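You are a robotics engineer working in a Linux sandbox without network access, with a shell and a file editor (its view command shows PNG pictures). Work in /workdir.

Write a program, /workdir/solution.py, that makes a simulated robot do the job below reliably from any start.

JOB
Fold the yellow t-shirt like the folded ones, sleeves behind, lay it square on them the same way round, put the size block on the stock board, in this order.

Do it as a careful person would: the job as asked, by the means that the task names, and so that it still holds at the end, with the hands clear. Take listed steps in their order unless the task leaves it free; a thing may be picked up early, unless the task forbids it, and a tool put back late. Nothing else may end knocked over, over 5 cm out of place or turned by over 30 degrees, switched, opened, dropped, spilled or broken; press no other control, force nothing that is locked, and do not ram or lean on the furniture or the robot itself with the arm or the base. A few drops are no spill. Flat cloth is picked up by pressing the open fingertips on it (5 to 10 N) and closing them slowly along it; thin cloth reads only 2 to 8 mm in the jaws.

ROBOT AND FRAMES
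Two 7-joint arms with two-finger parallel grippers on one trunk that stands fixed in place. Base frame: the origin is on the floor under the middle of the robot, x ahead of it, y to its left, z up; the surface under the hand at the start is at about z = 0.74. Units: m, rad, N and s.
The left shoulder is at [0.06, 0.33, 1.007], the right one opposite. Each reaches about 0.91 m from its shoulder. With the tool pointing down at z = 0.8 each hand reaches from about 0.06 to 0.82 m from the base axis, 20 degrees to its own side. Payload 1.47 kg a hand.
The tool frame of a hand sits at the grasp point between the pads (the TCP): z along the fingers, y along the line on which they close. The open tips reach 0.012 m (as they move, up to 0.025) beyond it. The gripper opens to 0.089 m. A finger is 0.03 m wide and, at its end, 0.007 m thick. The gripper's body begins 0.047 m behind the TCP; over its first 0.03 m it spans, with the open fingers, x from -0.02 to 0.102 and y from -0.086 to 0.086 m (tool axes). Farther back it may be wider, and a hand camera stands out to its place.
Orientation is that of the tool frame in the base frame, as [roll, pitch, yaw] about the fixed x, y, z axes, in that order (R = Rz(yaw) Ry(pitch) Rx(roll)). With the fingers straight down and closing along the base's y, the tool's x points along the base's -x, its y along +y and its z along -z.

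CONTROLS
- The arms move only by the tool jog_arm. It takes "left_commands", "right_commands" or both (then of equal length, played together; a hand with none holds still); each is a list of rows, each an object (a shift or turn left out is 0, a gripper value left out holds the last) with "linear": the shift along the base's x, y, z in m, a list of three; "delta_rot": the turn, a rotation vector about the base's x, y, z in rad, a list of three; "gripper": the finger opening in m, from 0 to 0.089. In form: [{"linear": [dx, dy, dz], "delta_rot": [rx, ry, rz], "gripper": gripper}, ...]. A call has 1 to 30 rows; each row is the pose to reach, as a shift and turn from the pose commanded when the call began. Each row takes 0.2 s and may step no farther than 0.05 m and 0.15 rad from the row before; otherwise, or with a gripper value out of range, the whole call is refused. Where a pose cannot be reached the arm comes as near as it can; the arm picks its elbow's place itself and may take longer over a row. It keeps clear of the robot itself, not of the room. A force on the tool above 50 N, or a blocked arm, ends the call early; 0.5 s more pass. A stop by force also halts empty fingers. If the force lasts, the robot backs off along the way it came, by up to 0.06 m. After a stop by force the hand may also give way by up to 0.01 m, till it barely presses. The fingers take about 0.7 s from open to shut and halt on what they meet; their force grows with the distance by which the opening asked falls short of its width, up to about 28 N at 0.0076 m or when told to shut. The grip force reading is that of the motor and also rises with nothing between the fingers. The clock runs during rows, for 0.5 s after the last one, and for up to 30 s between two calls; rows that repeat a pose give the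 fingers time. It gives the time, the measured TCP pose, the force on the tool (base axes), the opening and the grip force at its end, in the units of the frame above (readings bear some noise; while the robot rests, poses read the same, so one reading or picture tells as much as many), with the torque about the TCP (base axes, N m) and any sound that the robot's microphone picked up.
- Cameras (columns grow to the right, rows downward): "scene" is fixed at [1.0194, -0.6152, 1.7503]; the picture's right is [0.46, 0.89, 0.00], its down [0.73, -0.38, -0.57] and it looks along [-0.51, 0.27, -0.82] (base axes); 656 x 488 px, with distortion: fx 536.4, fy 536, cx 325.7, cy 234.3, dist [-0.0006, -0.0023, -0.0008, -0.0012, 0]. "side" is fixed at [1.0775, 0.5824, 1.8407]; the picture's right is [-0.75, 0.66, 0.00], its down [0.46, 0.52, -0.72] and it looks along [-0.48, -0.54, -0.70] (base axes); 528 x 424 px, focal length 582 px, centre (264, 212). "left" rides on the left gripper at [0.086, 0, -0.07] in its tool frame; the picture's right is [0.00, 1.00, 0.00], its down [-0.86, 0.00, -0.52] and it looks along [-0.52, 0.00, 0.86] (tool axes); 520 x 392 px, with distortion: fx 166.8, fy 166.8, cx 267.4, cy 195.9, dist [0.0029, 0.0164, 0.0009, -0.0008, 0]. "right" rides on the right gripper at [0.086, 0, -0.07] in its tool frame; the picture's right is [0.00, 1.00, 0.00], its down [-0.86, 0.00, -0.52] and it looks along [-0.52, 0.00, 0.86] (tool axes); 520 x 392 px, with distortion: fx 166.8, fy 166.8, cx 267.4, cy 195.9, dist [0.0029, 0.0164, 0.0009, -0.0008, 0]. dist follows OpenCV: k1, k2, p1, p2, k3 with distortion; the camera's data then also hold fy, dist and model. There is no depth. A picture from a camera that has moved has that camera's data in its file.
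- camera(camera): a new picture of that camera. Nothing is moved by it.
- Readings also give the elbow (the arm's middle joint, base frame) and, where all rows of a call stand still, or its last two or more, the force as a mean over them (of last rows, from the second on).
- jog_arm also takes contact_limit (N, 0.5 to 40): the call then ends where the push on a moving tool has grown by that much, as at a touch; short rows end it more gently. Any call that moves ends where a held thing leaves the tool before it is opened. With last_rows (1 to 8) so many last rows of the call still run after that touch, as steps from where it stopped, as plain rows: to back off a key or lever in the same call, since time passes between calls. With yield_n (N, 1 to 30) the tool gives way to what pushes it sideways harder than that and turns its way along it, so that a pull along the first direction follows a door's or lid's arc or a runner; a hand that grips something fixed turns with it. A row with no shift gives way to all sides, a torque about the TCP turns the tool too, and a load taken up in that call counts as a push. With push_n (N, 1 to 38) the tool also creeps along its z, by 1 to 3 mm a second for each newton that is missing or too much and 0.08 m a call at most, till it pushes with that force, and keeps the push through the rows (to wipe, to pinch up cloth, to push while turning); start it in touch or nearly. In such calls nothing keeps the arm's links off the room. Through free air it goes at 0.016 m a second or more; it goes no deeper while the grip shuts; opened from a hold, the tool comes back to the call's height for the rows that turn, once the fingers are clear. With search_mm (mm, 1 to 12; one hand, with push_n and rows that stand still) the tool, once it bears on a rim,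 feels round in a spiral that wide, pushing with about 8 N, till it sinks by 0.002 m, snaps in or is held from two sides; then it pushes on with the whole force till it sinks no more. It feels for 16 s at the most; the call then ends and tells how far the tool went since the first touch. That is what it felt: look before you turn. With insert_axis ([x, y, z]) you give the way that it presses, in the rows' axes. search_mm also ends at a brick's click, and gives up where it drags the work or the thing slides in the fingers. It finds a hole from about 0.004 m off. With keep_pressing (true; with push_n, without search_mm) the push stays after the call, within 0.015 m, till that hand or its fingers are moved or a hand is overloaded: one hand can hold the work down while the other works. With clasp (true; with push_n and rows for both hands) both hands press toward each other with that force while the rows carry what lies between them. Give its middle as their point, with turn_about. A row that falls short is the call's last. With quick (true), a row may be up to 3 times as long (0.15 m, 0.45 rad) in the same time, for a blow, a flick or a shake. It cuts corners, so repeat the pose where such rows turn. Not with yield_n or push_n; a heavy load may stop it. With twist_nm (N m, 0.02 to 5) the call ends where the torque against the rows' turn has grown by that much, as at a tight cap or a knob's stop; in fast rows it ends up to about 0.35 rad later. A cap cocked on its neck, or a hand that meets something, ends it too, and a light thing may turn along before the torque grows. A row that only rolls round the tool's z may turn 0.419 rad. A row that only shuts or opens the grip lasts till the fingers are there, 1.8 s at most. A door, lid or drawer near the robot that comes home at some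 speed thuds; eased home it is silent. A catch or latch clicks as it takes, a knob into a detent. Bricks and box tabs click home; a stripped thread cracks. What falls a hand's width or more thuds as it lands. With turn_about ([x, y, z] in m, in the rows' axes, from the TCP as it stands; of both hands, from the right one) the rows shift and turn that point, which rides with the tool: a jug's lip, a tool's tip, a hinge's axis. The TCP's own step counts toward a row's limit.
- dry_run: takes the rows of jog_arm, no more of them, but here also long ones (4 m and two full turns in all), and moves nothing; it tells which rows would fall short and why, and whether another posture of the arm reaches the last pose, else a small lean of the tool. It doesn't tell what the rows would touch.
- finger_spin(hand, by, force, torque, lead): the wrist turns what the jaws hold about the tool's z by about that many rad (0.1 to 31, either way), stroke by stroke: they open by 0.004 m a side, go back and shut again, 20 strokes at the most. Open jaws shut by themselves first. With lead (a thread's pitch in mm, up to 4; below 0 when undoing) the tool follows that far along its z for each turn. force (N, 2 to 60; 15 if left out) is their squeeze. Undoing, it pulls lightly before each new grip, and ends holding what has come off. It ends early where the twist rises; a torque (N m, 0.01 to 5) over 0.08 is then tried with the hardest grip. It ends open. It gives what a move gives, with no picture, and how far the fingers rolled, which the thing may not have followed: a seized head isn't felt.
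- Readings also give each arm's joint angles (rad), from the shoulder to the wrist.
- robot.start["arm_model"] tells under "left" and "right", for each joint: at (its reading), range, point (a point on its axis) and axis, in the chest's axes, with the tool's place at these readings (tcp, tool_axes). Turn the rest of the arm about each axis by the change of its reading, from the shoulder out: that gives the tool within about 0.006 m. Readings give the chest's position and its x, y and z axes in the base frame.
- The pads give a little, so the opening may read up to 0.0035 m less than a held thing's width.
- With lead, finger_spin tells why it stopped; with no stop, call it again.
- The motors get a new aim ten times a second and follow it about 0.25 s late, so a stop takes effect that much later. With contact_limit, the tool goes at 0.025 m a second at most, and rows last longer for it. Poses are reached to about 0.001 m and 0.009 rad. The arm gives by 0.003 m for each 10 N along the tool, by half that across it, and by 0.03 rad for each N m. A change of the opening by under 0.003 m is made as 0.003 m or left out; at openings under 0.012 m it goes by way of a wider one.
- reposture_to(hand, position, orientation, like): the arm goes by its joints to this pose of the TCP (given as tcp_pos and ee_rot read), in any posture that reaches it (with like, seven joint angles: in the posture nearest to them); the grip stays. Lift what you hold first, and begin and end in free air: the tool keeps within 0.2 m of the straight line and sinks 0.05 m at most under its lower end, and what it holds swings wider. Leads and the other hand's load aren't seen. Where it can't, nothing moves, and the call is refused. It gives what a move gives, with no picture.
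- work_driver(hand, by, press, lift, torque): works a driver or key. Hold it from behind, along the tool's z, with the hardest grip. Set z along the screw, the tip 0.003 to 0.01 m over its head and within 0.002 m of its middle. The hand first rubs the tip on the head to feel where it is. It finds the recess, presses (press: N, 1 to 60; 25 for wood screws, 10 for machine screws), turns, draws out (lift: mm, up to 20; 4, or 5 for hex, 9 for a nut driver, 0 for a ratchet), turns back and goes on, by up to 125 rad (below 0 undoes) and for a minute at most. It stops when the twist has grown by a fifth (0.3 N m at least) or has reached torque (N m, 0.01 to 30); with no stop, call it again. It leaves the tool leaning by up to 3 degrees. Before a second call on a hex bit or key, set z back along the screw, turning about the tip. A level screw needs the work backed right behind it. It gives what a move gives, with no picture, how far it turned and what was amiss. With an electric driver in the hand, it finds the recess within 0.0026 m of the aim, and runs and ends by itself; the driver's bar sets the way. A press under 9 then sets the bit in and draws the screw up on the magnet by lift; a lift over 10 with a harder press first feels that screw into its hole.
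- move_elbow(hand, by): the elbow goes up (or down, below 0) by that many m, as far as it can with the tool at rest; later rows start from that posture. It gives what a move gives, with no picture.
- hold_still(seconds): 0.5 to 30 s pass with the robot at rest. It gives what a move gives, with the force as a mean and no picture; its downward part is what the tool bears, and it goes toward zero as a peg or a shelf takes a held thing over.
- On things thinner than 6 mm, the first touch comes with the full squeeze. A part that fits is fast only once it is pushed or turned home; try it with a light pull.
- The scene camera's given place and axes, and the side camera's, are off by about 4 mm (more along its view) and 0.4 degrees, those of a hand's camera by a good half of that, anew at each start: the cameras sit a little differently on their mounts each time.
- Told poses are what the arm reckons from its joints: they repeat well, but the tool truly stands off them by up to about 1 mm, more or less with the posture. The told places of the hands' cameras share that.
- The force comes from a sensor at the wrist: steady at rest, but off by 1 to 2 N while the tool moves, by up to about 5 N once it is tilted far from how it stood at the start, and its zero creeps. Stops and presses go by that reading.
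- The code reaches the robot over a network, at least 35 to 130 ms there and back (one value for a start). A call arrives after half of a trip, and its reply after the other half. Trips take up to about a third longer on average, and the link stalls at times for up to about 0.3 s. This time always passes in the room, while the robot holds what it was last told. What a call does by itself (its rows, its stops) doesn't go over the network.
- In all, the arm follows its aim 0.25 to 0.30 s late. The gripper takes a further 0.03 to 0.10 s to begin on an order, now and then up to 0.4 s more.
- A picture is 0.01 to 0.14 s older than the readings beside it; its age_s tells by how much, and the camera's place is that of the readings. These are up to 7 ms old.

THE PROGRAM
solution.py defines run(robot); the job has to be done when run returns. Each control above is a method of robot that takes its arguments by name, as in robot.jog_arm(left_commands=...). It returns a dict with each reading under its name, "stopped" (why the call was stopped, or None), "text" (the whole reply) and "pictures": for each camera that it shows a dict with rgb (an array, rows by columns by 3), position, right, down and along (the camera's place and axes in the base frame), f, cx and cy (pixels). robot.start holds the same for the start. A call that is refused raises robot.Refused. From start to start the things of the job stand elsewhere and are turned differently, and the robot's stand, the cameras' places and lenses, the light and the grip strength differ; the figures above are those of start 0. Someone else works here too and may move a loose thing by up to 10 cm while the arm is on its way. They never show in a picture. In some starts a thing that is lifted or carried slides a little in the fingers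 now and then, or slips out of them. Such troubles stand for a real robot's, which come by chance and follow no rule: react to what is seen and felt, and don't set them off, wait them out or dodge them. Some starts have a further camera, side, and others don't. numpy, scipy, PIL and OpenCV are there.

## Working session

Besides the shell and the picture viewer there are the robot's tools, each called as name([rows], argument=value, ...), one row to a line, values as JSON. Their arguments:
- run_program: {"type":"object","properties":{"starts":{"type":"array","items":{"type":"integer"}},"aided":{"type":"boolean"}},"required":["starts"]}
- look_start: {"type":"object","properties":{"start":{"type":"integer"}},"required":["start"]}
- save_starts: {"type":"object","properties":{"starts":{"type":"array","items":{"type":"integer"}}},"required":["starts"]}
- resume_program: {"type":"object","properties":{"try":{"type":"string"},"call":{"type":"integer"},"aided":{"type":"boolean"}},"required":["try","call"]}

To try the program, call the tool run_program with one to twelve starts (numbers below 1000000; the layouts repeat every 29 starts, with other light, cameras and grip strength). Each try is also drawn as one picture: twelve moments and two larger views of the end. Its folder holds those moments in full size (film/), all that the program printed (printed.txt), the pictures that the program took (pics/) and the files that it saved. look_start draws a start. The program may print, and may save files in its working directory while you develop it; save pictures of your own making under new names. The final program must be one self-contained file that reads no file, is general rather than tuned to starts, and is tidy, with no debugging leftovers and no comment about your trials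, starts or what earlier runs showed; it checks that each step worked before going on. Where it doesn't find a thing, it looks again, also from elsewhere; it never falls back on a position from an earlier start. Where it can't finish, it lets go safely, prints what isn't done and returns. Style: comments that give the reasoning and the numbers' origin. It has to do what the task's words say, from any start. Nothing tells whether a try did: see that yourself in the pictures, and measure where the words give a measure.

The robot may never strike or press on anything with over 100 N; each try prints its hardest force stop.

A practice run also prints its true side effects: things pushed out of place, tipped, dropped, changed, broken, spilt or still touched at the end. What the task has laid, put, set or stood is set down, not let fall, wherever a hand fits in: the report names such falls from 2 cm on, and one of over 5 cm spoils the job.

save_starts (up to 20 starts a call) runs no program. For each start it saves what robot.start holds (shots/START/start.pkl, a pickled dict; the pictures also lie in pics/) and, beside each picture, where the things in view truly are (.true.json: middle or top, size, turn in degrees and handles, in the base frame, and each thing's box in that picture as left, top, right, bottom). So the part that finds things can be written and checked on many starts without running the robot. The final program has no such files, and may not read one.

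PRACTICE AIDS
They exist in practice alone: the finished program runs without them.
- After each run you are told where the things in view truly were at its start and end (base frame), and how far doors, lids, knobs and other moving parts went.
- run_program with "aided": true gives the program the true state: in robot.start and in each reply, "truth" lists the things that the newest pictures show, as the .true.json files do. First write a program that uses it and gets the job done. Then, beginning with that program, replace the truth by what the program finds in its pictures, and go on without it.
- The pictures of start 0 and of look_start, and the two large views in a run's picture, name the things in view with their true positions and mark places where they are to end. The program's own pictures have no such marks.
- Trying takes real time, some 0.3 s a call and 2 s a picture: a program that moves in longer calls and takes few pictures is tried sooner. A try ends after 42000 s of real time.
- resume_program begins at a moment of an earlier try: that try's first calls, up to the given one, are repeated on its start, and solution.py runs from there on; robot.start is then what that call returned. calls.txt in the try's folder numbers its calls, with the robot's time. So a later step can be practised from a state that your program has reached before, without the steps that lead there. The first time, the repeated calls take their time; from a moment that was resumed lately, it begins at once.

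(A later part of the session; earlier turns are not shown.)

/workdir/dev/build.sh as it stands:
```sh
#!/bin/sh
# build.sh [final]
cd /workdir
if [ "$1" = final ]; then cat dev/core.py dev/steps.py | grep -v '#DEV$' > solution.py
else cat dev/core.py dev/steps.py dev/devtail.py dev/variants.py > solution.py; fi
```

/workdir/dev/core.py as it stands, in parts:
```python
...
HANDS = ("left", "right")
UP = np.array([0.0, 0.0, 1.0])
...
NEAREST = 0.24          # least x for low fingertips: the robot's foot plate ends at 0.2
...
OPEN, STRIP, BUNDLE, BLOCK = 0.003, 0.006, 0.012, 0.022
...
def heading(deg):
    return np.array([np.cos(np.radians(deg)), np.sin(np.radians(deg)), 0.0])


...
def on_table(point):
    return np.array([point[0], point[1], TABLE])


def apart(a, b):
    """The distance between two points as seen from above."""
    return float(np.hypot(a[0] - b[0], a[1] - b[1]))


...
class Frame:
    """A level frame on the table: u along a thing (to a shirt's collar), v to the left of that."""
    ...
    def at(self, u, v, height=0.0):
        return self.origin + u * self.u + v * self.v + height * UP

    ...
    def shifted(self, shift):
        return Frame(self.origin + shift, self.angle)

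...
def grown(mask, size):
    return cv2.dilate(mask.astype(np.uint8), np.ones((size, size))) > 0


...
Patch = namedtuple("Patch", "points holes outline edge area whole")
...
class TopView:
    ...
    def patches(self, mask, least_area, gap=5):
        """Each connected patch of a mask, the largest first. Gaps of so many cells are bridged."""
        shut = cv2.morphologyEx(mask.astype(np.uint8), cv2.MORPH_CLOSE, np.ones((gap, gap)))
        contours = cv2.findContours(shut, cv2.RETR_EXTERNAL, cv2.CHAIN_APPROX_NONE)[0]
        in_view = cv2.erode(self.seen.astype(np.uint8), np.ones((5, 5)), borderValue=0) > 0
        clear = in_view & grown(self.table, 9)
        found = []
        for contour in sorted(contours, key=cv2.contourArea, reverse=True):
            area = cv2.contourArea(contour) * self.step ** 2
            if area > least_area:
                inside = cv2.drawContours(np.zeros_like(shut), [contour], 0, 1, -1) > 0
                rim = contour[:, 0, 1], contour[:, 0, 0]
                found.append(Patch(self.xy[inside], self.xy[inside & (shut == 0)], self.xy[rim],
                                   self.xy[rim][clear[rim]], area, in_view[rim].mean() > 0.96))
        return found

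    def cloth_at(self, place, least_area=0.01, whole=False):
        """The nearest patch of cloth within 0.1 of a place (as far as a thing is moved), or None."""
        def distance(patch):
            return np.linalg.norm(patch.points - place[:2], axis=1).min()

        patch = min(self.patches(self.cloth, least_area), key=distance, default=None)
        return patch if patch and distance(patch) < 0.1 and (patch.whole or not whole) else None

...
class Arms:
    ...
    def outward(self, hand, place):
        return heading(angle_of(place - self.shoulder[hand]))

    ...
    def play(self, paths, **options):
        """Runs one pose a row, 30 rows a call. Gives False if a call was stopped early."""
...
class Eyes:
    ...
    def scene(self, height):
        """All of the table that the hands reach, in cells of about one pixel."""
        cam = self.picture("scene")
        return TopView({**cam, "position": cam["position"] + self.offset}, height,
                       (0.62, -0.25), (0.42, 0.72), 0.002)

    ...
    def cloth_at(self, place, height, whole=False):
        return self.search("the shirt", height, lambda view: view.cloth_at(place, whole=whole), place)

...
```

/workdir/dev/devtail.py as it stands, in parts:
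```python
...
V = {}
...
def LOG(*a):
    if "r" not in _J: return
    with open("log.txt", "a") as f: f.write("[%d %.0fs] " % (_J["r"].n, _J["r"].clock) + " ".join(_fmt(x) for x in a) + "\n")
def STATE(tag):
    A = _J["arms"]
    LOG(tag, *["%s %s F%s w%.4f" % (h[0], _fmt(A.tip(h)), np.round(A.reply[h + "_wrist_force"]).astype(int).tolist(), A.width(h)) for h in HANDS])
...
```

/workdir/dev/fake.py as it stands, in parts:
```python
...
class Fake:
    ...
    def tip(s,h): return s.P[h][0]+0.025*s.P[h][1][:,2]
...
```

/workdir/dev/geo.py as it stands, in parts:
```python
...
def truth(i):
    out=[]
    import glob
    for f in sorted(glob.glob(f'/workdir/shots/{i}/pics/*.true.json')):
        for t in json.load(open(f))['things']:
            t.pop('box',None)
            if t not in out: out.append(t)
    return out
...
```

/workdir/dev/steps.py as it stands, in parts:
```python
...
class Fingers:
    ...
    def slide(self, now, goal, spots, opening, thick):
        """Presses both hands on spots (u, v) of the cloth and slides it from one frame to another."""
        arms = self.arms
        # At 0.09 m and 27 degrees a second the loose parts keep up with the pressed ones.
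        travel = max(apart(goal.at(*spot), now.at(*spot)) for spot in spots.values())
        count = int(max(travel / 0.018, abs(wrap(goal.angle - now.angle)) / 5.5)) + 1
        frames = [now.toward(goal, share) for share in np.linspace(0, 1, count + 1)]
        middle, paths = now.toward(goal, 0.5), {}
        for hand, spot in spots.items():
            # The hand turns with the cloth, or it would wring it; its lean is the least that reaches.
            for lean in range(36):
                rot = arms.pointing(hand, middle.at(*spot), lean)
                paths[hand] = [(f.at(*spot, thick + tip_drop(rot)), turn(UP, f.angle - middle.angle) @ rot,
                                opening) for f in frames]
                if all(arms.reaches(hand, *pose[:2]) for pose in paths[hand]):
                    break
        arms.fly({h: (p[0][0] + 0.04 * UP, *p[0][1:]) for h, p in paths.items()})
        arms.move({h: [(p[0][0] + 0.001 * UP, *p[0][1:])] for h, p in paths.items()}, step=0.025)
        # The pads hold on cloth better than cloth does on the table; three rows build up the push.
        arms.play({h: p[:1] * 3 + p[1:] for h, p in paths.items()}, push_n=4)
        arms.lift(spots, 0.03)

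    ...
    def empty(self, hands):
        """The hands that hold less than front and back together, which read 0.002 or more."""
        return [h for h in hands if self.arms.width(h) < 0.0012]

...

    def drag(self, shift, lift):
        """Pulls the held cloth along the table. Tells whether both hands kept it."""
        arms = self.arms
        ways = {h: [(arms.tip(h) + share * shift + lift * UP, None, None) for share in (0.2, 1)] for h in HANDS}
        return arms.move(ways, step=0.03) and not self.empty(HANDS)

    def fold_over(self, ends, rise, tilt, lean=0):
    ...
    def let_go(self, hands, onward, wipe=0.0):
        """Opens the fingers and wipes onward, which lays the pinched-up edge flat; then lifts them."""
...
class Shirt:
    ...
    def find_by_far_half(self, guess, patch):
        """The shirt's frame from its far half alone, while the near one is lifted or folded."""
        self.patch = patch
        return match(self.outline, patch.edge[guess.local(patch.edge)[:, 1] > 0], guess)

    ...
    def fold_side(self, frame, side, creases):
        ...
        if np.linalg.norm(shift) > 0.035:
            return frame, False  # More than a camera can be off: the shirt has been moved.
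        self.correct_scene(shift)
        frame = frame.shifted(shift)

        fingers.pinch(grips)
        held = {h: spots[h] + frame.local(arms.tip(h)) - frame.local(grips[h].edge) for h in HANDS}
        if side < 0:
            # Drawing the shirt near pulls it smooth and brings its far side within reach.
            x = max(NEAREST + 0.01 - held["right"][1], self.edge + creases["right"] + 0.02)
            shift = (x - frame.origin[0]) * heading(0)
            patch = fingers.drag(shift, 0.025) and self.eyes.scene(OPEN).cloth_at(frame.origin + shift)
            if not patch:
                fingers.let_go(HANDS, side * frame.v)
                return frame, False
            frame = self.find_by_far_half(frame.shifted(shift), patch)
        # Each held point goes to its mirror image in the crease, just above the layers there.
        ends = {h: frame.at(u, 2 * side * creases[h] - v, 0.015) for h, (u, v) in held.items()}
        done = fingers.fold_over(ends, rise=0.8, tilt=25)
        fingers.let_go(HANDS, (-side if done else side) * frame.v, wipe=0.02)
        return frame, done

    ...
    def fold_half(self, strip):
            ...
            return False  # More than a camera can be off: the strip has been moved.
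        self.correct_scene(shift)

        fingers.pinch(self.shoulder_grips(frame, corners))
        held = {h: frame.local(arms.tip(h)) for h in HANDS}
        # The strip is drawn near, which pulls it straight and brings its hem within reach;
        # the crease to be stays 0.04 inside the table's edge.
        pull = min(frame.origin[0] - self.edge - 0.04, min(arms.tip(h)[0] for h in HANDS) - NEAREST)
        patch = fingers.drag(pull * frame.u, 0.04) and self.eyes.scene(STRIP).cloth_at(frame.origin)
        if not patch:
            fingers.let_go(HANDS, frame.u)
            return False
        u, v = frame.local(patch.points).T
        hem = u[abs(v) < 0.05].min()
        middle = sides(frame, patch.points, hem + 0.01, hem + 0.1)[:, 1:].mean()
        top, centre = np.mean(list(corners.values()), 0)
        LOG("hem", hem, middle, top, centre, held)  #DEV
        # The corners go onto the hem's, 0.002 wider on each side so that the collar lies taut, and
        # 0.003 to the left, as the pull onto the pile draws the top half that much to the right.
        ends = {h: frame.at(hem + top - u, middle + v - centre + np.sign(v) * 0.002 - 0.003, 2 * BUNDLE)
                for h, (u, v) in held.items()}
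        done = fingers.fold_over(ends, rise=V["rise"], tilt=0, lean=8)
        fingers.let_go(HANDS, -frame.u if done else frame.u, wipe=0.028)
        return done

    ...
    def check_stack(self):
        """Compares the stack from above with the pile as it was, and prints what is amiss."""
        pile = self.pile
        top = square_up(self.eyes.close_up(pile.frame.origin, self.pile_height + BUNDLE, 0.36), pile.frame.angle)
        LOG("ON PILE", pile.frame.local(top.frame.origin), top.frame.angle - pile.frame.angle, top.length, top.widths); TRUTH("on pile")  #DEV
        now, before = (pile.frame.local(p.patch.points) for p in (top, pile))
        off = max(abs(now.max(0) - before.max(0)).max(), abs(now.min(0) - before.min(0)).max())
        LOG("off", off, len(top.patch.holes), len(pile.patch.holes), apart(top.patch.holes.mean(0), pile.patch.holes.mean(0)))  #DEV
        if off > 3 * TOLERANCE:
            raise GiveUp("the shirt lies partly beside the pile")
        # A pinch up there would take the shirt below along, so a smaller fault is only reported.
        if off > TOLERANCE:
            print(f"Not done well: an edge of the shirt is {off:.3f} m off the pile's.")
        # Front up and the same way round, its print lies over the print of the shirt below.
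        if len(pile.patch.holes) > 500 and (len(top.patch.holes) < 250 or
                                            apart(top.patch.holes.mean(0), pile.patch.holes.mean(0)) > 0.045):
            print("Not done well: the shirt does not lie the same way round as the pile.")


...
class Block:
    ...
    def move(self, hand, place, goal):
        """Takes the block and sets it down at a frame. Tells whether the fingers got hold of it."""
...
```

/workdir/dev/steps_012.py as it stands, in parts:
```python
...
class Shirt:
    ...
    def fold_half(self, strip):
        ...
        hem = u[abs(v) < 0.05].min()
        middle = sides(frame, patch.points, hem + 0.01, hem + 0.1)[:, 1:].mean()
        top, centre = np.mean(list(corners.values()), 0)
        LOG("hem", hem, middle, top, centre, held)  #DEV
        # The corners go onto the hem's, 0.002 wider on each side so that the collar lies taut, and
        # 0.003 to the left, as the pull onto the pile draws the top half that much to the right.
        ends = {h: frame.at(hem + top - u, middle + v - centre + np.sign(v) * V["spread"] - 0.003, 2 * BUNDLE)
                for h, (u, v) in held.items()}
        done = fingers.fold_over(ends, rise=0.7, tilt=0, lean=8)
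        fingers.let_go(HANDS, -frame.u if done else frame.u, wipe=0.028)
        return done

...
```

```bash
cd /workdir; python3 - <<'E'
s=open('dev/steps.py').read()
def rep(a,b):
    global s
    assert s.count(a)==1,(s.count(a),a)
    s=s.replace(a,b)
rep('''        arms.move({h: [(p[0][0] + 0.001 * UP, *p[0][1:])] for h, p in paths.items()}, step=0.025)
        # The pads hold on cloth better than cloth does on the table; three rows build up the push.
        arms.play({h: p[:1] * 3 + p[1:] for h, p in paths.items()}, push_n=4)
''','''        # A leaning hand reads a force in free air; the push of 4 N comes on top of that.
        push = 4 + max(0, *(arms.reply[h + "_wrist_force"][2] for h in paths))
        arms.move({h: [(p[0][0] + 0.001 * UP, *p[0][1:])] for h, p in paths.items()}, step=0.025)
        # The pads hold on cloth better than cloth does on the table. Four rows build up the push. It
        # goes straight down: pushing along its own axis, a leaning hand rides up as it slides outward.
        arms.play({h: p[:1] * 4 + p[1:] for h, p in paths.items()}, push_n=push, insert_axis=[0, 0, -1])
        STATE("slid %.1f" % push)  #DEV
''')
rep('''    def drag(self, shift, lift):
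        """Pulls the held cloth along the table. Tells whether both hands kept it."""
        arms = self.arms
        ways = {h: [(arms.tip(h) + share * shift + lift * UP, None, None) for share in (0.2, 1)] for h in HANDS}
        return arms.move(ways, step=0.03) and not self.empty(HANDS)
''','''    def drag(self, ends, height):
        """Pulls the held cloth along the table to the ends. Tells whether both hands kept it."""
        arms = self.arms
        ways = {h: [(on_table(arms.tip(h) + share * (end - arms.tip(h))) + height * UP, None, None)
                    for share in (0.2, 1)] for h, end in ends.items()}
        return arms.move(ways, step=0.03) and not self.empty(HANDS)
''')
rep('''            # Drawing the shirt near pulls it smooth and brings its far side within reach.
            x = max(NEAREST + 0.01 - held["right"][1], self.edge + creases["right"] + 0.02)
            shift = (x - frame.origin[0]) * heading(0)
            patch = fingers.drag(shift, 0.025) and self.eyes.scene(OPEN).cloth_at(frame.origin + shift)
            if not patch:
                fingers.let_go(HANDS, side * frame.v)
                return frame, False
            frame = self.find_by_far_half(frame.shifted(shift), patch)
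''','''            # Drawing the shirt near brings its far side within reach. It also pulls out ridges, as
            # the corners go to the places that they have in the flat outline.
            x = max(NEAREST + 0.01 - held["right"][1], self.edge + creases["right"] + 0.02)
            frame = Frame((x, frame.origin[1]), frame.angle)
            kept = fingers.drag({h: frame.at(*held[h]) for h in HANDS}, 0.027)
            patch = kept and self.eyes.scene(OPEN).cloth_at(frame.origin)
            if not patch:
                fingers.let_go(HANDS, side * frame.v)
                return frame, False
            frame = self.find_by_far_half(frame, patch)
''')
rep('''        patch = fingers.drag(pull * frame.u, 0.04) and self.eyes.scene(STRIP).cloth_at(frame.origin)
''','''        kept = fingers.drag({h: arms.tip(h) + pull * frame.u for h in HANDS}, 0.045)
        patch = kept and self.eyes.scene(STRIP).cloth_at(frame.origin)
''')
rep('rise=V["rise"]','rise=0.7')
rep('''        LOG("off", off, len(top.patch.holes), len(pile.patch.holes), apart(top.patch.holes.mean(0), pile.patch.holes.mean(0)))  #DEV''','''        LOG("off", off, len(top.patch.holes), len(pile.patch.holes), len(top.patch.holes) and apart(top.patch.holes.mean(0), pile.patch.holes.mean(0)))  #DEV''')
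open('dev/steps.py','w').write(s)
s=open('dev/core.py').read()
rep('''                inside = cv2.drawContours(np.zeros_like(shut), [contour], 0, 1, -1) > 0
                rim = contour[:, 0, 1], contour[:, 0, 0]
                found.append(Patch(self.xy[inside], self.xy[inside & (shut == 0)], self.xy[rim],
                                   self.xy[rim][clear[rim]], area, in_view[rim].mean() > 0.96))
''','''                inside, hull = (cv2.drawContours(np.zeros_like(shut), [line], 0, 1, -1) > 0
                                for line in (contour, cv2.convexHull(contour)))
                holes = ~grown(~hull, 13) & (shut == 0)
                rim = contour[:, 0, 1], contour[:, 0, 0]
                found.append(Patch(self.xy[inside], self.xy[holes], self.xy[rim],
                                   self.xy[rim][clear[rim]], area, in_view[rim].mean() > 0.96))
''')
open('dev/core.py','w').write(s)
E
grep "block\|STOP\|SEARCH" runs/013_start39/log.txt | cut -c1-150; grep "block\|STOP\|SEARCH" runs/013_start70/log.txt | cut -c1-150
python3 - <<'E'
import sys; sys.path.insert(0,'/workdir/dev')
from geo import *
print('away',[ (k,round(float(t['centre'][1]),2),round(float(t['centre'][0]),2)) for k in range(29) for t in truth(k)[:1] if t['neck'][0]>t['centre'][0]])
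E
cat > dev/variants.py <<'E'

ORDER = [84, 43, 39, 44, 61, 64, 50, 70, 46, 45, 57, 34]
def variants(k):
    pass
E
sh dev/build.sh; python3 dev/fake.py 14 26 | cut -c1-200; grep -h "off \|slid" /tmp/fake/14/log.txt | cut -c1-150
```

```text
[9 13s] STOP stopped in row 19 (right hand): the force on the tool changed by as much as was asked; the commanded pose now 
[90 164s] block [0.441,0.012,0.74] [31.133,50.11] 7.125 [0.007,0.005]
[95 171s] block gripped l [0.329,0.363,0.96] F[0, 0, 0] w0.0194 r [0.44,0.012,0.749] F[0, 0, 0] w0.0000
[100 176s] block [0.378,0.027,0.74] [30.752,49.84] 3.576 [0.007,0.005]
[108 189s] block gripped l [0.33,0.363,0.959] F[0, 0, 0] w0.0194 r [0.378,0.027,0.749] F[0, 0, 0] w0.0299
[110 196s] STOP stopped in row 6 (right hand): the force on the tool changed by as much as was asked; the commanded pose now l
[110 196s] block set l [0.33,0.363,0.959] F[0, 0, 0] w0.0194 r [0.402,-0.822,0.752] F[-1, 0, 0] w0.0299
[113 200s] block now [0.401,-0.822,0.74]
[9 13s] STOP stopped in row 19 (right hand): the force on the tool changed by as much as was asked; the commanded pose now 
[92 163s] block [0.527,0.135,0.74] [50.025,30.59] 83.660 [0.005,0.003]
[97 170s] block gripped l [0.33,0.363,0.96] F[0, 0, 0] w0.0195 r [0.526,0.135,0.748] F[-1, 0, 0] w0.0000
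[102 175s] block [0.492,0.052,0.74] [49.944,30.707] 85.914 [0.005,0.007]
[107 181s] block gripped l [0.33,0.363,0.96] F[0, 0, 0] w0.0195 r [0.492,0.052,0.748] F[-1, -1, 0] w0.0301
[108 184s] STOP stopped in row 12 (right hand): the held thing left the tool; the commanded pose is now the measured one
[108 184s] block set l [0.33,0.363,0.96] F[0, 0, 0] w0.0195 r [0.495,-0.327,0.764] F[-1, 1, 0] w0.0220
[111 188s] block now None
[115 193s] block [0.501,-0.222,0.74] [50.568,30.924] 60.524 [0.005,0.007]
[120 200s] block gripped l [0.33,0.363,0.96] F[0, -1, 0] w0.0195 r [0.5,-0.221,0.749] F[-1, 0, 0] w0.0301
[122 206s] STOP stopped in row 5 (right hand): the force on the tool changed by as much as was asked; the commanded pose now l
[122 206s] block set l [0.33,0.363,0.96] F[0, 0, 0] w0.0195 r [0.513,-0.681,0.753] F[-1, 1, 0] w0.0301
[125 210s] block now [0.514,-0.68,0.74]
away [(0, -0.26, 0.63), (3, -0.26, 0.63), (5, -0.26, 0.68), (6, -0.2, 0.68), (7, -0.26, 0.63), (8, -0.26, 0.63), (10, -0.35, 0.58), (14, -0.25, 0.63), (15, -0.35, 0.58), (18, -0.26, 0.63), (22, -0.26, 0.63), (24, -0.26, 0.63)]
== start 14
   FAKE: reposture right [-0.5   0.    0.    1.9   0.    1.2   2.62] [-0.5  -0.15  0.    2.23 -0.    1.07  2.62] 0.0
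   FAKE: block left at [ 0.451 -0.659] 0.76
   bin {}
   sim time 172 calls 103 cloth-pile [-0.001 -0.   ]
== start 26
   FAKE: reposture right [-0.38  0.    0.    1.9   0.    1.2   2.62] [-0.38 -0.15  0.    2.23  0.    1.07  2.62] 0.0
   FAKE: block left at [ 0.454 -0.773] 0.76
   bin {}
   sim time 173 calls 103 cloth-pile [ 0.001 -0.004]
[15 24s] slid 4.0 l [0.616,-0.136,0.745] F[0, 0, 0] w0.0500 r [0.642,-0.445,0.744] F[0, 0, 0] w0.0500
[21 34s] slid 4.0 l [0.695,-0.15,0.749] F[0, 0, 0] w0.0500 r [0.519,-0.4,0.744] F[0, 0, 0] w0.0500
[47 71s] slid 4.0 l [0.629,-0.162,0.749] F[0, 0, 0] w0.0300 r [0.495,-0.444,0.747] F[0, 0, 0] w0.0300
[53 82s] slid 4.0 l [0.729,-0.11,0.753] F[0, 0, 0] w0.0300 r [0.435,-0.215,0.747] F[0, 0, 0] w0.0300
[84 144s] off 0.017 3142 3181 0.013
```

```bash
cd /workdir && ls && ls runs | tail -5 && wc -l solution.py dev/*.py && cat dev/build.sh
```

```text
dev
pics
runs
shots
solution.py
start0
013_start70
013_start78
013_start84
014_start84
015_start84
  1217 solution.py
    21 dev/col.py
   550 dev/core.py
   350 dev/core_008.py
   391 dev/core_009.py
   548 dev/core_011.py
   548 dev/core_012.py
    16 dev/crop.py
    42 dev/devtail.py
    16 dev/e1.py
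    31 dev/e2.py
    73 dev/e3.py
    20 dev/e4.py
    13 dev/endv.py
    34 dev/exp14.py
   117 dev/fake.py
    27 dev/geo.py
    21 dev/hmap.py
    16 dev/hv.py
    30 dev/kin.py
   105 dev/lib0.py
    12 dev/mont.py
    24 dev/onpile.py
    21 dev/ov.py
    10 dev/sleeve.py
    15 dev/slides.py
   621 dev/steps.py
   391 dev/steps_008.py
   446 dev/steps_009.py
   589 dev/steps_011.py
   615 dev/steps_012.py
   613 dev/steps_013.py
    14 dev/strips.py
    24 dev/sv.py
    13 dev/t1.py
    18 dev/t2.py
    14 dev/t3.py
    11 dev/tab.py
     4 dev/variants.py
    31 dev/vis0.py
     2 dev/which.py
  7674 total
#!/bin/sh
# build.sh [final]
cd /workdir
if [ "$1" = final ]; then cat dev/core.py dev/steps.py | grep -v '#DEV$' > solution.py
else cat dev/core.py dev/steps.py dev/devtail.py dev/variants.py > solution.py; fi
```

```bash
cd /workdir && cat dev/core.py
```

```text
"""Folds the yellow t-shirt, lays it on the folded ones and puts the size block on the stock board.

The shirt lies face down. A fold only comes out straight when two hands carry the cloth side by
side, toward the robot or away from it, so the shirt is turned on the table between the folds:

  1. turn it until its collar points to the right;
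  2. fold the near side and then the far side, each with its sleeve, onto its back;
  3. turn the strip until its collar points at the robot;
  4. fold the shoulders over onto the hem: the front is now on top, the collar at the far end;
  5. draw the bundle up onto the pile by its right edge;
  6. set the block down on the free end of the board.

Lengths are in m, angles in degrees; a height counts from the table top.
"""
from collections import namedtuple
from itertools import product

import cv2
import numpy as np
from scipy.spatial import cKDTree
from scipy.spatial.transform import Rotation

HANDS = ("left", "right")
UP = np.array([0.0, 0.0, 1.0])
TABLE = 0.74            # z of the table top, as given
HALF_FINGER = 0.015     # a finger is 0.03 wide
NEAREST = 0.24          # least x for low fingertips: the robot's foot plate ends at 0.2
TOLERANCE = 0.025       # what the job allows in size and at the edges

# Heights of the shirt as it lies loose, and of the block. They choose the plane on which a
# picture is laid out and the point from which the fingers feel their way down.
OPEN, STRIP, BUNDLE, BLOCK = 0.003, 0.006, 0.012, 0.022

# The arm's links, from arm_model. The wrist is the point where the forearm's joints meet.
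UPPER_ARM, FOREARM, FOREARM_KINK = 0.298, 0.351, 12.7
WRIST_TO_TIPS, WRIST_OFFSET = 0.272, 0.076
REACH = (0.17, 0.64)    # shoulder to wrist: from the elbow's stop to 9 mm short of a straight arm


class GiveUp(Exception):
    """A step cannot be finished."""


# ---------------------------------------------------------------------------- geometry

def heading(deg):
    return np.array([np.cos(np.radians(deg)), np.sin(np.radians(deg)), 0.0])


def angle_of(v):
    return float(np.degrees(np.arctan2(v[1], v[0])))


def wrap(deg):
    return (deg + 180.0) % 360.0 - 180.0


def on_table(point):
    return np.array([point[0], point[1], TABLE])


def apart(a, b):
    """The distance between two points as seen from above."""
    return float(np.hypot(a[0] - b[0], a[1] - b[1]))


def turn(axis, deg):
    return Rotation.from_rotvec(np.asarray(axis, float) * np.radians(deg)).as_matrix()


def leaning(toward, deg):
    """The turn that makes fingers that hang down point by deg toward a level direction."""
    return turn(np.cross(-UP, toward), deg)


def upright(yaw):
    """Fingers down. At yaw 0 or 180 they close along y, at 90 or 270 along x."""
    return turn(UP, yaw) @ np.diag([-1.0, 1.0, -1.0])


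def yaw_of(rot):
    """The tool's yaw without its lean, in -20..340: the last joint's stop lies near that seam."""
    swing = Rotation.align_vectors([-UP], [rot[:, 2]])[0].as_matrix()
    return (angle_of(-(swing @ rot)[:, 0]) + 20.0) % 360.0 - 20.0


def tip_length(opening):
    """How far the fingertips stand beyond the TCP: they swing on an arc from 0.012 to 0.025."""
    return np.interp(opening, [0, 0.03, 0.05, 0.07, 0.089], [0.025, 0.0245, 0.0225, 0.018, 0.012])


def tip_drop(rot):
    """How far the low corner of a leaning fingertip lies under its middle."""
    return HALF_FINGER * abs(rot[2, 0])


class Frame:
    """A level frame on the table: u along a thing (to a shirt's collar), v to the left of that."""

    def __init__(self, origin, angle):
        self.origin, self.angle = on_table(origin), float(angle)
        self.u, self.v = heading(angle), heading(angle + 90.0)

    def at(self, u, v, height=0.0):
        return self.origin + u * self.u + v * self.v + height * UP

    def local(self, points):
        d = np.asarray(points)[..., :2] - self.origin[:2]
        return np.stack([d @ self.u[:2], d @ self.v[:2]], -1)

    def shifted(self, shift):
        return Frame(self.origin + shift, self.angle)

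    def toward(self, other, share):
        return Frame(self.origin + share * (other.origin - self.origin),
                     self.angle + share * wrap(other.angle - self.angle))


# ------------------------------------------------------------------------------ vision

def project(cam, points):
    """The pixels of points, with OpenCV's lens model; what is behind or beside falls far outside."""
    d = np.asarray(points, float) - cam["position"]
    depth = np.maximum(d @ cam["along"], 1e-3)
    x, y = np.clip(d @ cam["right"] / depth, -3, 3), np.clip(d @ cam["down"] / depth, -3, 3)
    k1, k2, p1, p2, k3 = cam.get("dist", np.zeros(5))
    r2 = x * x + y * y
    gain = 1 + r2 * (k1 + r2 * (k2 + r2 * k3))
    xd = x * gain + 2 * p1 * x * y + p2 * (r2 + 2 * x * x)
    yd = y * gain + p1 * (r2 + 2 * y * y) + 2 * p2 * x * y
    return np.stack([cam["cx"] + cam["f"] * xd, cam["cy"] + cam.get("fy", cam["f"]) * yd], -1)


def grown(mask, size):
    return cv2.dilate(mask.astype(np.uint8), np.ones((size, size))) > 0


def despeckled(mask):
    return cv2.morphologyEx(mask.astype(np.uint8), cv2.MORPH_OPEN, np.ones((3, 3))) > 0


# points fill a patch and holes are those of another colour (a print). The outline runs round it;
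# edge is the part of that which borders on the table, so that no arm hides anything there.
# It counts as whole if the picture's rim cuts off no more than the tip of a corner.
Patch = namedtuple("Patch", "points holes outline edge area whole")

# A folded shirt or the pile: the frame in its middle, its length, its widths along it, its patch.
Folded = namedtuple("Folded", "frame length widths patch")


class TopView:
    """A picture laid out on a level plane, as seen from above, and sorted by colour."""

    def __init__(self, cam, height, centre, half, step=0.001):
        self.step = step
        axes = [np.arange(c - h, c + h, step) for c, h in zip(centre[:2], np.broadcast_to(half, 2))]
        self.xy = np.stack(np.meshgrid(*axes, indexing="ij"), -1)
        plane = np.dstack([self.xy, np.full(self.xy.shape[:2], TABLE + height)])
        px = project(cam, plane).astype(np.float32)
        rows, cols = cam["rgb"].shape[:2]
        self.seen = ((px >= 1) & (px <= (cols - 2, rows - 2))).all(2)
        smooth = cv2.GaussianBlur(cam["rgb"].astype(np.float32), (0, 0), 0.7) + 1
        self.rgb = cv2.remap(smooth, px[..., 0], px[..., 1], cv2.INTER_LINEAR,
                             borderMode=cv2.BORDER_REPLICATE)
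        self.sort_colours()

    def sort_colours(self):
        # The table is grey, so dividing by its colour takes out the light and the camera's cast.
        # Blue over green is then about 0.3 on the cloth, 0.6 on wood and 1 on the table, and green
        # over red about 0.7 on cloth and wood and 0.3 on the block. The limits lie in between.
        rgb = self.rgb
        plain = self.seen & (rgb.min(2) > 0.68 * rgb.max(2)) & (rgb.min(2) > 40)
        grey = np.median(rgb[plain], 0) if plain.sum() > 200 else np.full(3, 100.0)
        r, g, b = np.moveaxis(rgb / grey, 2, 0)
        yellowish = self.seen & (g > 0.55 * r)
        self.table = self.seen & (b > 0.75 * r) & (g > 0.4) & (g < 1.55)
        # A blurred edge is halfway to its neighbour's colour, which differs for table and wood.
        core = despeckled(yellowish & (b < 0.44 * g))
        halfway = np.where(grown(self.table, 9), 0.57, 0.5)
        self.cloth = core | (grown(core, 5) & yellowish & (b < halfway * g))
        self.wood = despeckled(yellowish & (b < 0.7 * r) & (g > 0.5) & ~self.cloth)
        self.red = despeckled(self.seen & (g < 0.48 * r) & (b < 0.48 * r) & (r > 0.35))

    def patches(self, mask, least_area, gap=5):
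        """Each connected patch of a mask, the largest first. Gaps of so many cells are bridged."""
        shut = cv2.morphologyEx(mask.astype(np.uint8), cv2.MORPH_CLOSE, np.ones((gap, gap)))
        contours = cv2.findContours(shut, cv2.RETR_EXTERNAL, cv2.CHAIN_APPROX_NONE)[0]
        in_view = cv2.erode(self.seen.astype(np.uint8), np.ones((5, 5)), borderValue=0) > 0
        clear = in_view & grown(self.table, 9)
        found = []
        for contour in sorted(contours, key=cv2.contourArea, reverse=True):
            area = cv2.contourArea(contour) * self.step ** 2
            if area > least_area:
                inside, hull = (cv2.drawContours(np.zeros_like(shut), [line], 0, 1, -1) > 0
                                for line in (contour, cv2.convexHull(contour)))
                holes = ~grown(~hull, 13) & (shut == 0)
                rim = contour[:, 0, 1], contour[:, 0, 0]
                found.append(Patch(self.xy[inside], self.xy[holes], self.xy[rim],
                                   self.xy[rim][clear[rim]], area, in_view[rim].mean() > 0.96))
        return found

    def cloth_at(self, place, least_area=0.01, whole=False):
        """The nearest patch of cloth within 0.1 of a place (as far as a thing is moved), or None."""
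        def distance(patch):
            return np.linalg.norm(patch.points - place[:2], axis=1).min()

        patch = min(self.patches(self.cloth, least_area), key=distance, default=None)
        return patch if patch and distance(patch) < 0.1 and (patch.whole or not whole) else None

    def near_edge(self, before, y):
        """x of the table's edge: the last long line across the robot's front short of x = before."""
        xs, cols = self.xy[2:-2, 0, 0], abs(self.xy[0, :, 1] - y) < 0.4
        jump = np.median(np.abs(np.log(self.rgb[4:, cols] / self.rgb[:-4, cols])).sum(2), 1)
        lines = xs[(jump > 0.5) & (xs < before + 0.02) & (jump >= np.roll(jump, 1))]
        return lines.max() if len(lines) else before


def match(outline, edge, frame, turning=True):
    """Lays an outline (u, v) on the edge points seen, starting from frame, and gives its frame.

    Points farther off than a scale that shrinks to two pixels count less and less, so that
    creases and whatever else lies beside the shirt do not pull the fit.
    """
    tree = cKDTree(outline)
    along = np.roll(outline, -3, 0) - np.roll(outline, 3, 0)
    normals = along[:, ::-1] * (1, -1) / (np.linalg.norm(along, axis=1, keepdims=True) + 1e-9)
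    for scale in np.geomspace(0.05, 0.004, 20):
        points = frame.local(edge)
        gaps, nearest = tree.query(points)
        normal, weight = normals[nearest], 1 / (1 + (gaps / scale) ** 2)
        rows = np.c_[normal, turning * (points[:, 0] * normal[:, 1] - points[:, 1] * normal[:, 0])]
        misses = ((points - outline[nearest]) * normal).sum(1)
        du, dv, spin = np.linalg.lstsq(rows * weight[:, None], misses * weight, rcond=1e-3)[0]
        frame = Frame(frame.at(du, dv), frame.angle + np.degrees(spin))
    LOG("   match", frame, len(gaps), np.percentile(gaps, [50, 90, 100]))  #DEV
    return frame


def corner(points, direction):
    """The corner of a patch in a direction: the mean of its outermost 1.5 mm."""
    reach = points @ direction / np.linalg.norm(direction)
    return points[reach > reach.max() - 0.0015].mean(0)


def sides(frame, points, lo, hi):
    """Rows of (u, v of the right edge, v of the left edge) for twelve slices across a patch."""
    u, v = frame.local(points).T
    cuts = np.linspace(lo, hi, 13)
    slices = [((a + b) / 2, v[(u >= a) & (u < b)]) for a, b in zip(cuts, cuts[1:])]
    return np.array([(middle, s.min(), s.max()) for middle, s in slices if len(s)])


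def square_up(patch, angle, span=(0.1, 0.85)):
    """Measures a patch whose two sides run about along angle, over that span of its length."""
    frame = Frame(patch.points.mean(0), angle)
    for _ in range(3):
        u = frame.local(patch.points)[:, 0]
        edges = sides(frame, patch.points, *(u.min() + np.ptp(u) * np.array(span)))
        slope, offset = np.polyfit(edges[:, 0], edges[:, 1:].mean(1), 1)
        frame = Frame(frame.at((u.min() + u.max()) / 2, offset), frame.angle + angle_of((1, slope)))
    return Folded(frame, np.ptp(frame.local(patch.points)[:, 0]), edges[:, 2] - edges[:, 1], patch)


def open_shirt(patch):
    """The frame and the length of a shirt that lies open."""
    centre = patch.points.mean(0)
    sample = patch.points[::7] - centre

    def cells(points):
        return tuple((points / 0.005 + 100).astype(int).clip(0, 199).T)

    covered = np.zeros((200, 200), bool)
    covered[cells(patch.points - centre)] = True

    def symmetry(angle):
        across = heading(angle + 90)[:2]
        return covered[cells(sample - 2 * np.outer(sample @ across, across))].mean()

    # The axis is the line of symmetry, and the widest part, the sleeves, is at the collar's end.
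    angle = max(np.arange(0.0, 180.0, 2.0), key=symmetry)
    u, v = Frame(centre, angle).local(patch.points).T
    if u[abs(v) > 0.85 * abs(v).max()].mean() < 0:
        angle += 180
    # The side seams are straight in the half below the sleeves.
    return square_up(patch, angle, (0.05, 0.48))[:2]


# ------------------------------------------------------------------------------ motion

class Arms:
    """Moves the hands. A pose is (point between the fingertips, rotation, opening); None holds."""

    def __init__(self, robot):
        self.robot, self.reply = robot, robot.start
        chest, model = np.array(robot.start["chest position"]), robot.start["arm_model"]
        self.shoulder = {h: chest + model[h]["point"][0] for h in HANDS}
        self.mirror = {h: np.sign(model[h]["axis"][0][2]) for h in HANDS}
        self.opening = {h: self.width(h) for h in HANDS}

    def tcp(self, hand):
        return np.array(self.reply[hand + "_tcp_pos"])

    def rot(self, hand):
        return Rotation.from_euler("xyz", self.reply[hand + "_ee_rot"]).as_matrix()

    def width(self, hand):
        return self.reply[hand + "_width"]

    def tip(self, hand):
        return self.tcp(hand) + self.rot(hand)[:, 2] * tip_length(self.opening[hand])

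    # ---- what the arms can reach

    def outward(self, hand, place):
        return heading(angle_of(place - self.shoulder[hand]))

    def pointing(self, hand, place, lean=0.0):
        """Fingers down and leant outward, the camera on their far side: the wrist's mid-range."""
        outward = self.outward(hand, place)
        return leaning(outward, lean) @ upright(180 + angle_of(outward))

    def wrist(self, hand, tip, rot):
        """The wrist as seen from the shoulder: along the fingers, and across them."""
        d = tip - WRIST_TO_TIPS * rot[:, 2] - self.shoulder[hand]
        along = d @ rot[:, 2]
        return along, np.linalg.norm(d - along * rot[:, 2]) - WRIST_OFFSET

    def reaches(self, hand, tip, rot):
        return REACH[0] <= np.hypot(*self.wrist(hand, tip, rot)) <= REACH[1]

    def within_reach(self, hand, tip, rot):
        """rot, leant from or to the shoulder just as far as the arm needs to reach the tip."""
        toward = self.outward(hand, tip) * np.sign(np.hypot(*self.wrist(hand, tip, rot)) - REACH[0])
        for deg in range(75):
            leant = leaning(toward, deg) @ rot
            if self.reaches(hand, tip, leant):
                break
        return leant

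    def wrist_bent(self, hand, tip, rot):
        """rot, leant to the shoulder until the wrist is bent by 14 degrees: straight, it flips over."""
        for deg in range(45):
            leant = leaning(-self.outward(hand, tip), deg) @ rot
            along, across = self.wrist(hand, tip, leant)
            span = np.hypot(along, across)
            cosine = (FOREARM ** 2 + span ** 2 - UPPER_ARM ** 2) / (2 * FOREARM * span)
            forearm = np.degrees(np.arccos(np.clip(cosine, -1, 1))) + FOREARM_KINK
            if angle_of((along, across)) - forearm > 14:
                break
        return leant

    def level_tips(self, hand, tip, yaw):
        """Fingers down, leant for reach. A lean along the closing line lifts one of the two
        fingertips off the table, so it counts four times as much as one about that line."""
        for cost in range(0, 80, 2):
            for along, sx, sy in product(range(0, cost // 4 + 1, 2), (1, -1), (1, -1)):
                about = min(cost - 4 * along, 36)
                rot = upright(yaw) @ turn((0, 1, 0), sy * about) @ turn((1, 0, 0), sx * along)
                if self.reaches(hand, tip, rot):
                    return rot
        return self.within_reach(hand, tip, upright(yaw))

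    def clearance(self, tips):
        """How near, seen from above, either hand's fingertips come to the other arm."""
        gaps = []
        for hand, other in (HANDS, HANDS[::-1]):
            arm, point = ((tips[h] - self.shoulder[other])[:2] for h in (other, hand))
            gaps.append(np.linalg.norm(point - arm * np.clip(point @ arm / (arm @ arm), 0, 1)))
        return min(gaps)

    # ---- moves

    def play(self, paths, **options):
        """Runs one pose a row, 30 rows a call. Gives False if a call was stopped early."""
        for first in range(0, len(next(iter(paths.values()))), 30):
            commands = {}
            ends = {}  #DEV
            for hand, path in paths.items():
                place, rot0 = self.tcp(hand), self.rot(hand)
                rows = commands[hand + "_commands"] = []
                for tip, rot, opening in path[first:first + 30]:
                    self.opening[hand] = float(np.clip(opening, 0.0, 0.089))
                    rows.append({"linear": (tip - rot[:, 2] * tip_length(opening) - place).tolist(),
                                 "delta_rot": Rotation.from_matrix(rot @ rot0.T).as_rotvec().tolist(),
                                 "gripper": self.opening[hand]})
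                ends[hand] = tip - rot[:, 2] * tip_length(opening)  #DEV
            self.reply = self.robot.jog_arm(**commands, **options)
            JOINTS(self, ends)  #DEV
            if self.reply["stopped"]:
                return False
        return True

    def move(self, ways, step=0.045, swing=0.14, **options):
        """Goes through each hand's poses together, in rows of at most step (m) and swing (rad).

        A row lasts 0.2 s, so step sets the speed; the defaults lie just under a row's limits.
        """
        paths = {h: [] for h in ways}
        last = {h: (self.tip(h), self.rot(h), self.opening[h]) for h in ways}
        for poses in zip(*ways.values()):
            legs, count = {}, 1
            for hand, (tip, rot, opening) in zip(ways, poses):
                tip0, rot0, opening0 = last[hand]
                rot = self.within_reach(hand, tip, rot0 if rot is None else rot)
                opening = opening0 if opening is None else opening
                spin = Rotation.from_matrix(rot @ rot0.T).as_rotvec()
                # The limit holds for the TCP, which also moves as the tool turns about its tips.
                travel = (np.linalg.norm(tip - tip0) + tip_length(0) * np.linalg.norm(spin)
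                          + abs(tip_length(opening) - tip_length(opening0)))
                count = max(count, int(np.ceil(max(travel / step, np.linalg.norm(spin) / swing))))
                legs[hand] = (tip0, tip - tip0, rot0, spin, opening0, opening - opening0)
                last[hand] = (tip, rot, opening)
            for hand, (tip0, shift, rot0, spin, opening0, wider) in legs.items():
                paths[hand] += [(tip0 + s * shift, Rotation.from_rotvec(s * spin).as_matrix() @ rot0,
                                 opening0 + s * wider) for s in np.arange(1, count + 1) / count]
        return self.play(paths, **options)

    def lift(self, hands, height):
        self.move({h: [(self.tip(h) + height * UP, None, None)] for h in hands}, step=0.03)

    def touch_down(self, hand, height):
        """Lowers a hand to that height at most. Tells whether it met something on the way."""
        # 4 N is twice the force reading's error in motion.
        goal = on_table(self.tip(hand)) + height * UP
        return not self.move({hand: [(goal, None, None)]}, step=0.004, contact_limit=4)

    def crooked(self, hand):
        """Whether the elbow has swung far out of the arm's plane or the wrist has turned over."""
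        joints = self.reply[hand + "_joint angles"]
        bearing = self.mirror[hand] * np.radians(angle_of(self.outward(hand, self.tcp(hand))))
        return abs(joints[0] - bearing) > 1.5 or abs(joints[4]) > 1.3 or joints[5] < 0.1

    def straighten(self, hand):
        """Brings the arm back to its plain posture, elbow up, before a joint runs into its stop."""
        # reposture_to may sink by 0.05, and the things on the table are 0.07 high at the most.
        self.lift([hand], max(TABLE + 0.16 - self.tip(hand)[2], 0))
        bearing, side = angle_of(self.outward(hand, self.tip(hand))), self.mirror[hand]
        twist = np.clip((yaw_of(self.rot(hand)) - bearing) % 360, 30, 330)
        place = on_table(self.shoulder[hand] + 0.42 * heading(bearing)) + 0.22 * UP
        like = np.array([side * np.radians(bearing), 0, 0, 1.9, 0, 1.2, side * np.radians(180 - twist)])
        angles = Rotation.from_matrix(upright(bearing + twist)).as_euler("xyz")
        try:
            self.reply = self.robot.reposture_to(hand=hand, position=place.tolist(),
                                                 orientation=angles.tolist(), like=like.tolist())
            LOG("REPOSTURE", hand, self.reply["stopped"])  #DEV
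        except self.robot.Refused:
            LOG("REPOSTURE refused", hand)  #DEV
            pass  # Nothing has moved; the flight that follows is checked in any case.

    def fly(self, goals, height=0.10):
        """Takes empty hands through free air, above the 0.05 of the bin and the pile."""
        for attempt in range(3):
            for hand in filter(self.crooked, goals):
                self.straighten(hand)
            ways = {}
            for hand, (tip, rot, opening) in goals.items():
                tip0, rot0 = self.tip(hand), self.rot(hand)
                level = max(TABLE + height, min(tip0[2], tip[2]))
                start, end = np.r_[tip0[:2], max(tip0[2], level)], np.r_[tip[:2], max(tip[2], level)]
                # Two poses in between make the wrist turn the way round that its range allows.
                yaw0, yaw1 = yaw_of(rot0), yaw_of(rot)
                between = [(start + s * (end - start), upright(yaw0 + s * (yaw1 - yaw0)), None)
                           for s in (1 / 3, 2 / 3)]
                ways[hand] = [(start, rot0, None), *between, (end, rot, opening), (tip, rot, opening)]
            self.move(ways, step=0.08, swing=0.36, quick=True)
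            if any(np.linalg.norm(self.tip(h) - goal[0]) > 0.015 for h, goal in goals.items()):
                # A hand that falls short is held off by the other arm or by a joint: make room.
                self.move({h: [(self.tip(h) + (0, side * 0.07, 0.02), None, None)]
                           for h, side in zip(HANDS, (1, -1))})
            elif attempt or not any(map(self.crooked, goals)):
                return
        raise GiveUp("a hand does not get to its place")

    def draw_back(self):
        """Takes the hands out of the scene camera's way: up, over the table's edge, 0.3 apart."""
        goals, middle = {}, np.mean([self.tip(h)[1] for h in HANDS])
        for hand, side in zip(HANDS, (1, -1)):
            tip = self.tip(hand)
            if tip[0] > 0.40 or tip[2] < TABLE + 0.15:
                y = middle + side * max(side * (tip[1] - middle), 0.15)
                goals[hand] = (np.array([0.36, y, TABLE + 0.18]), upright(yaw_of(self.rot(hand))), None)
        if goals:
            self.fly(goals)

    def stand_aside(self, hand):
        """Parks a hand before its own shoulder, out of the other one's way."""
        place = np.array([0.33, self.shoulder[hand][1] * 1.1, TABLE + 0.22])
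        self.fly({hand: (place, upright(180), None)}, 0.14)

    def retire(self):
        """Sets down whatever is still held, lets go of it and takes the hands clear."""
        for hand in HANDS:
            if self.width(hand) > self.opening[hand] + 0.001:
                self.touch_down(hand, OPEN)
                self.move({hand: [(self.tip(hand), None, self.width(hand) + 0.02)] * 3}, step=1)
        for hand in HANDS:
            self.stand_aside(hand)


class Eyes:
    """Takes the pictures. The scene camera finds things; the hands' cameras measure them closely."""

    def __init__(self, arms):
        self.arms = arms
        # The scene camera's told place is a little off, which shifts all that it sees. Each close
        # look at a corner that it has seen too corrects this offset.
        self.offset = np.zeros(3)

    def picture(self, camera):
        return self.arms.robot.camera(camera=camera)["pictures"][camera]

    def scene(self, height):
        """All of the table that the hands reach, in cells of about one pixel."""
        cam = self.picture("scene")
        return TopView({**cam, "position": cam["position"] + self.offset}, height,
                       (0.62, -0.25), (0.42, 0.72), 0.002)

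    def from_above(self, hand, place, distance):
        """A picture by a hand's camera from that far straight above a place."""
        # The camera looks 31 degrees back at the fingers. A lean of 13 puts the place midway
        # between the fingers and the picture's rim. From the open tips it sits at (0.086, 0, -0.082).
        rot = self.arms.pointing(hand, place, 13)
        self.arms.fly({hand: (place + distance * UP - rot @ (0.086, 0, -0.082), rot, 0.089)}, 0.14)
        return self.picture(hand)

    def search(self, what, height, pick, likely=None):
        """What pick finds in the scene camera's view. If nothing, a hand looks from high above:
        first at the likely place, then at one part of the table after the other."""
        arms = self.arms
        arms.draw_back()
        found = pick(self.scene(height))
        looks = [(hand, on_table(arms.shoulder[hand] + 0.55 * heading(bearing)))
                 for hand, bearing in (("right", 5), ("right", -35), ("right", 35), ("left", -15))]
        for hand, place in looks if likely is None else [("right", likely), *looks]:
            if found is None:
                LOG("SEARCH", what, hand, place)  #DEV
                arms.stand_aside(HANDS[hand == "left"])
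                found = pick(TopView(self.from_above(hand, place, 0.55), height, place, 0.45, 0.002))
                arms.stand_aside(hand)
        if found is None:
            raise GiveUp(what + " is not to be seen")
        return found

    def cloth_at(self, place, height, whole=False):
        return self.search("the shirt", height, lambda view: view.cloth_at(place, whole=whole), place)

    def close_up(self, place, height, distance):
        """The whole patch of cloth at a place as the right hand sees it, else from farther off."""
        view = TopView(self.from_above("right", place, distance), height, place, 0.25)
        return view.cloth_at(place, whole=True) or self.cloth_at(place, height, whole=True)
```

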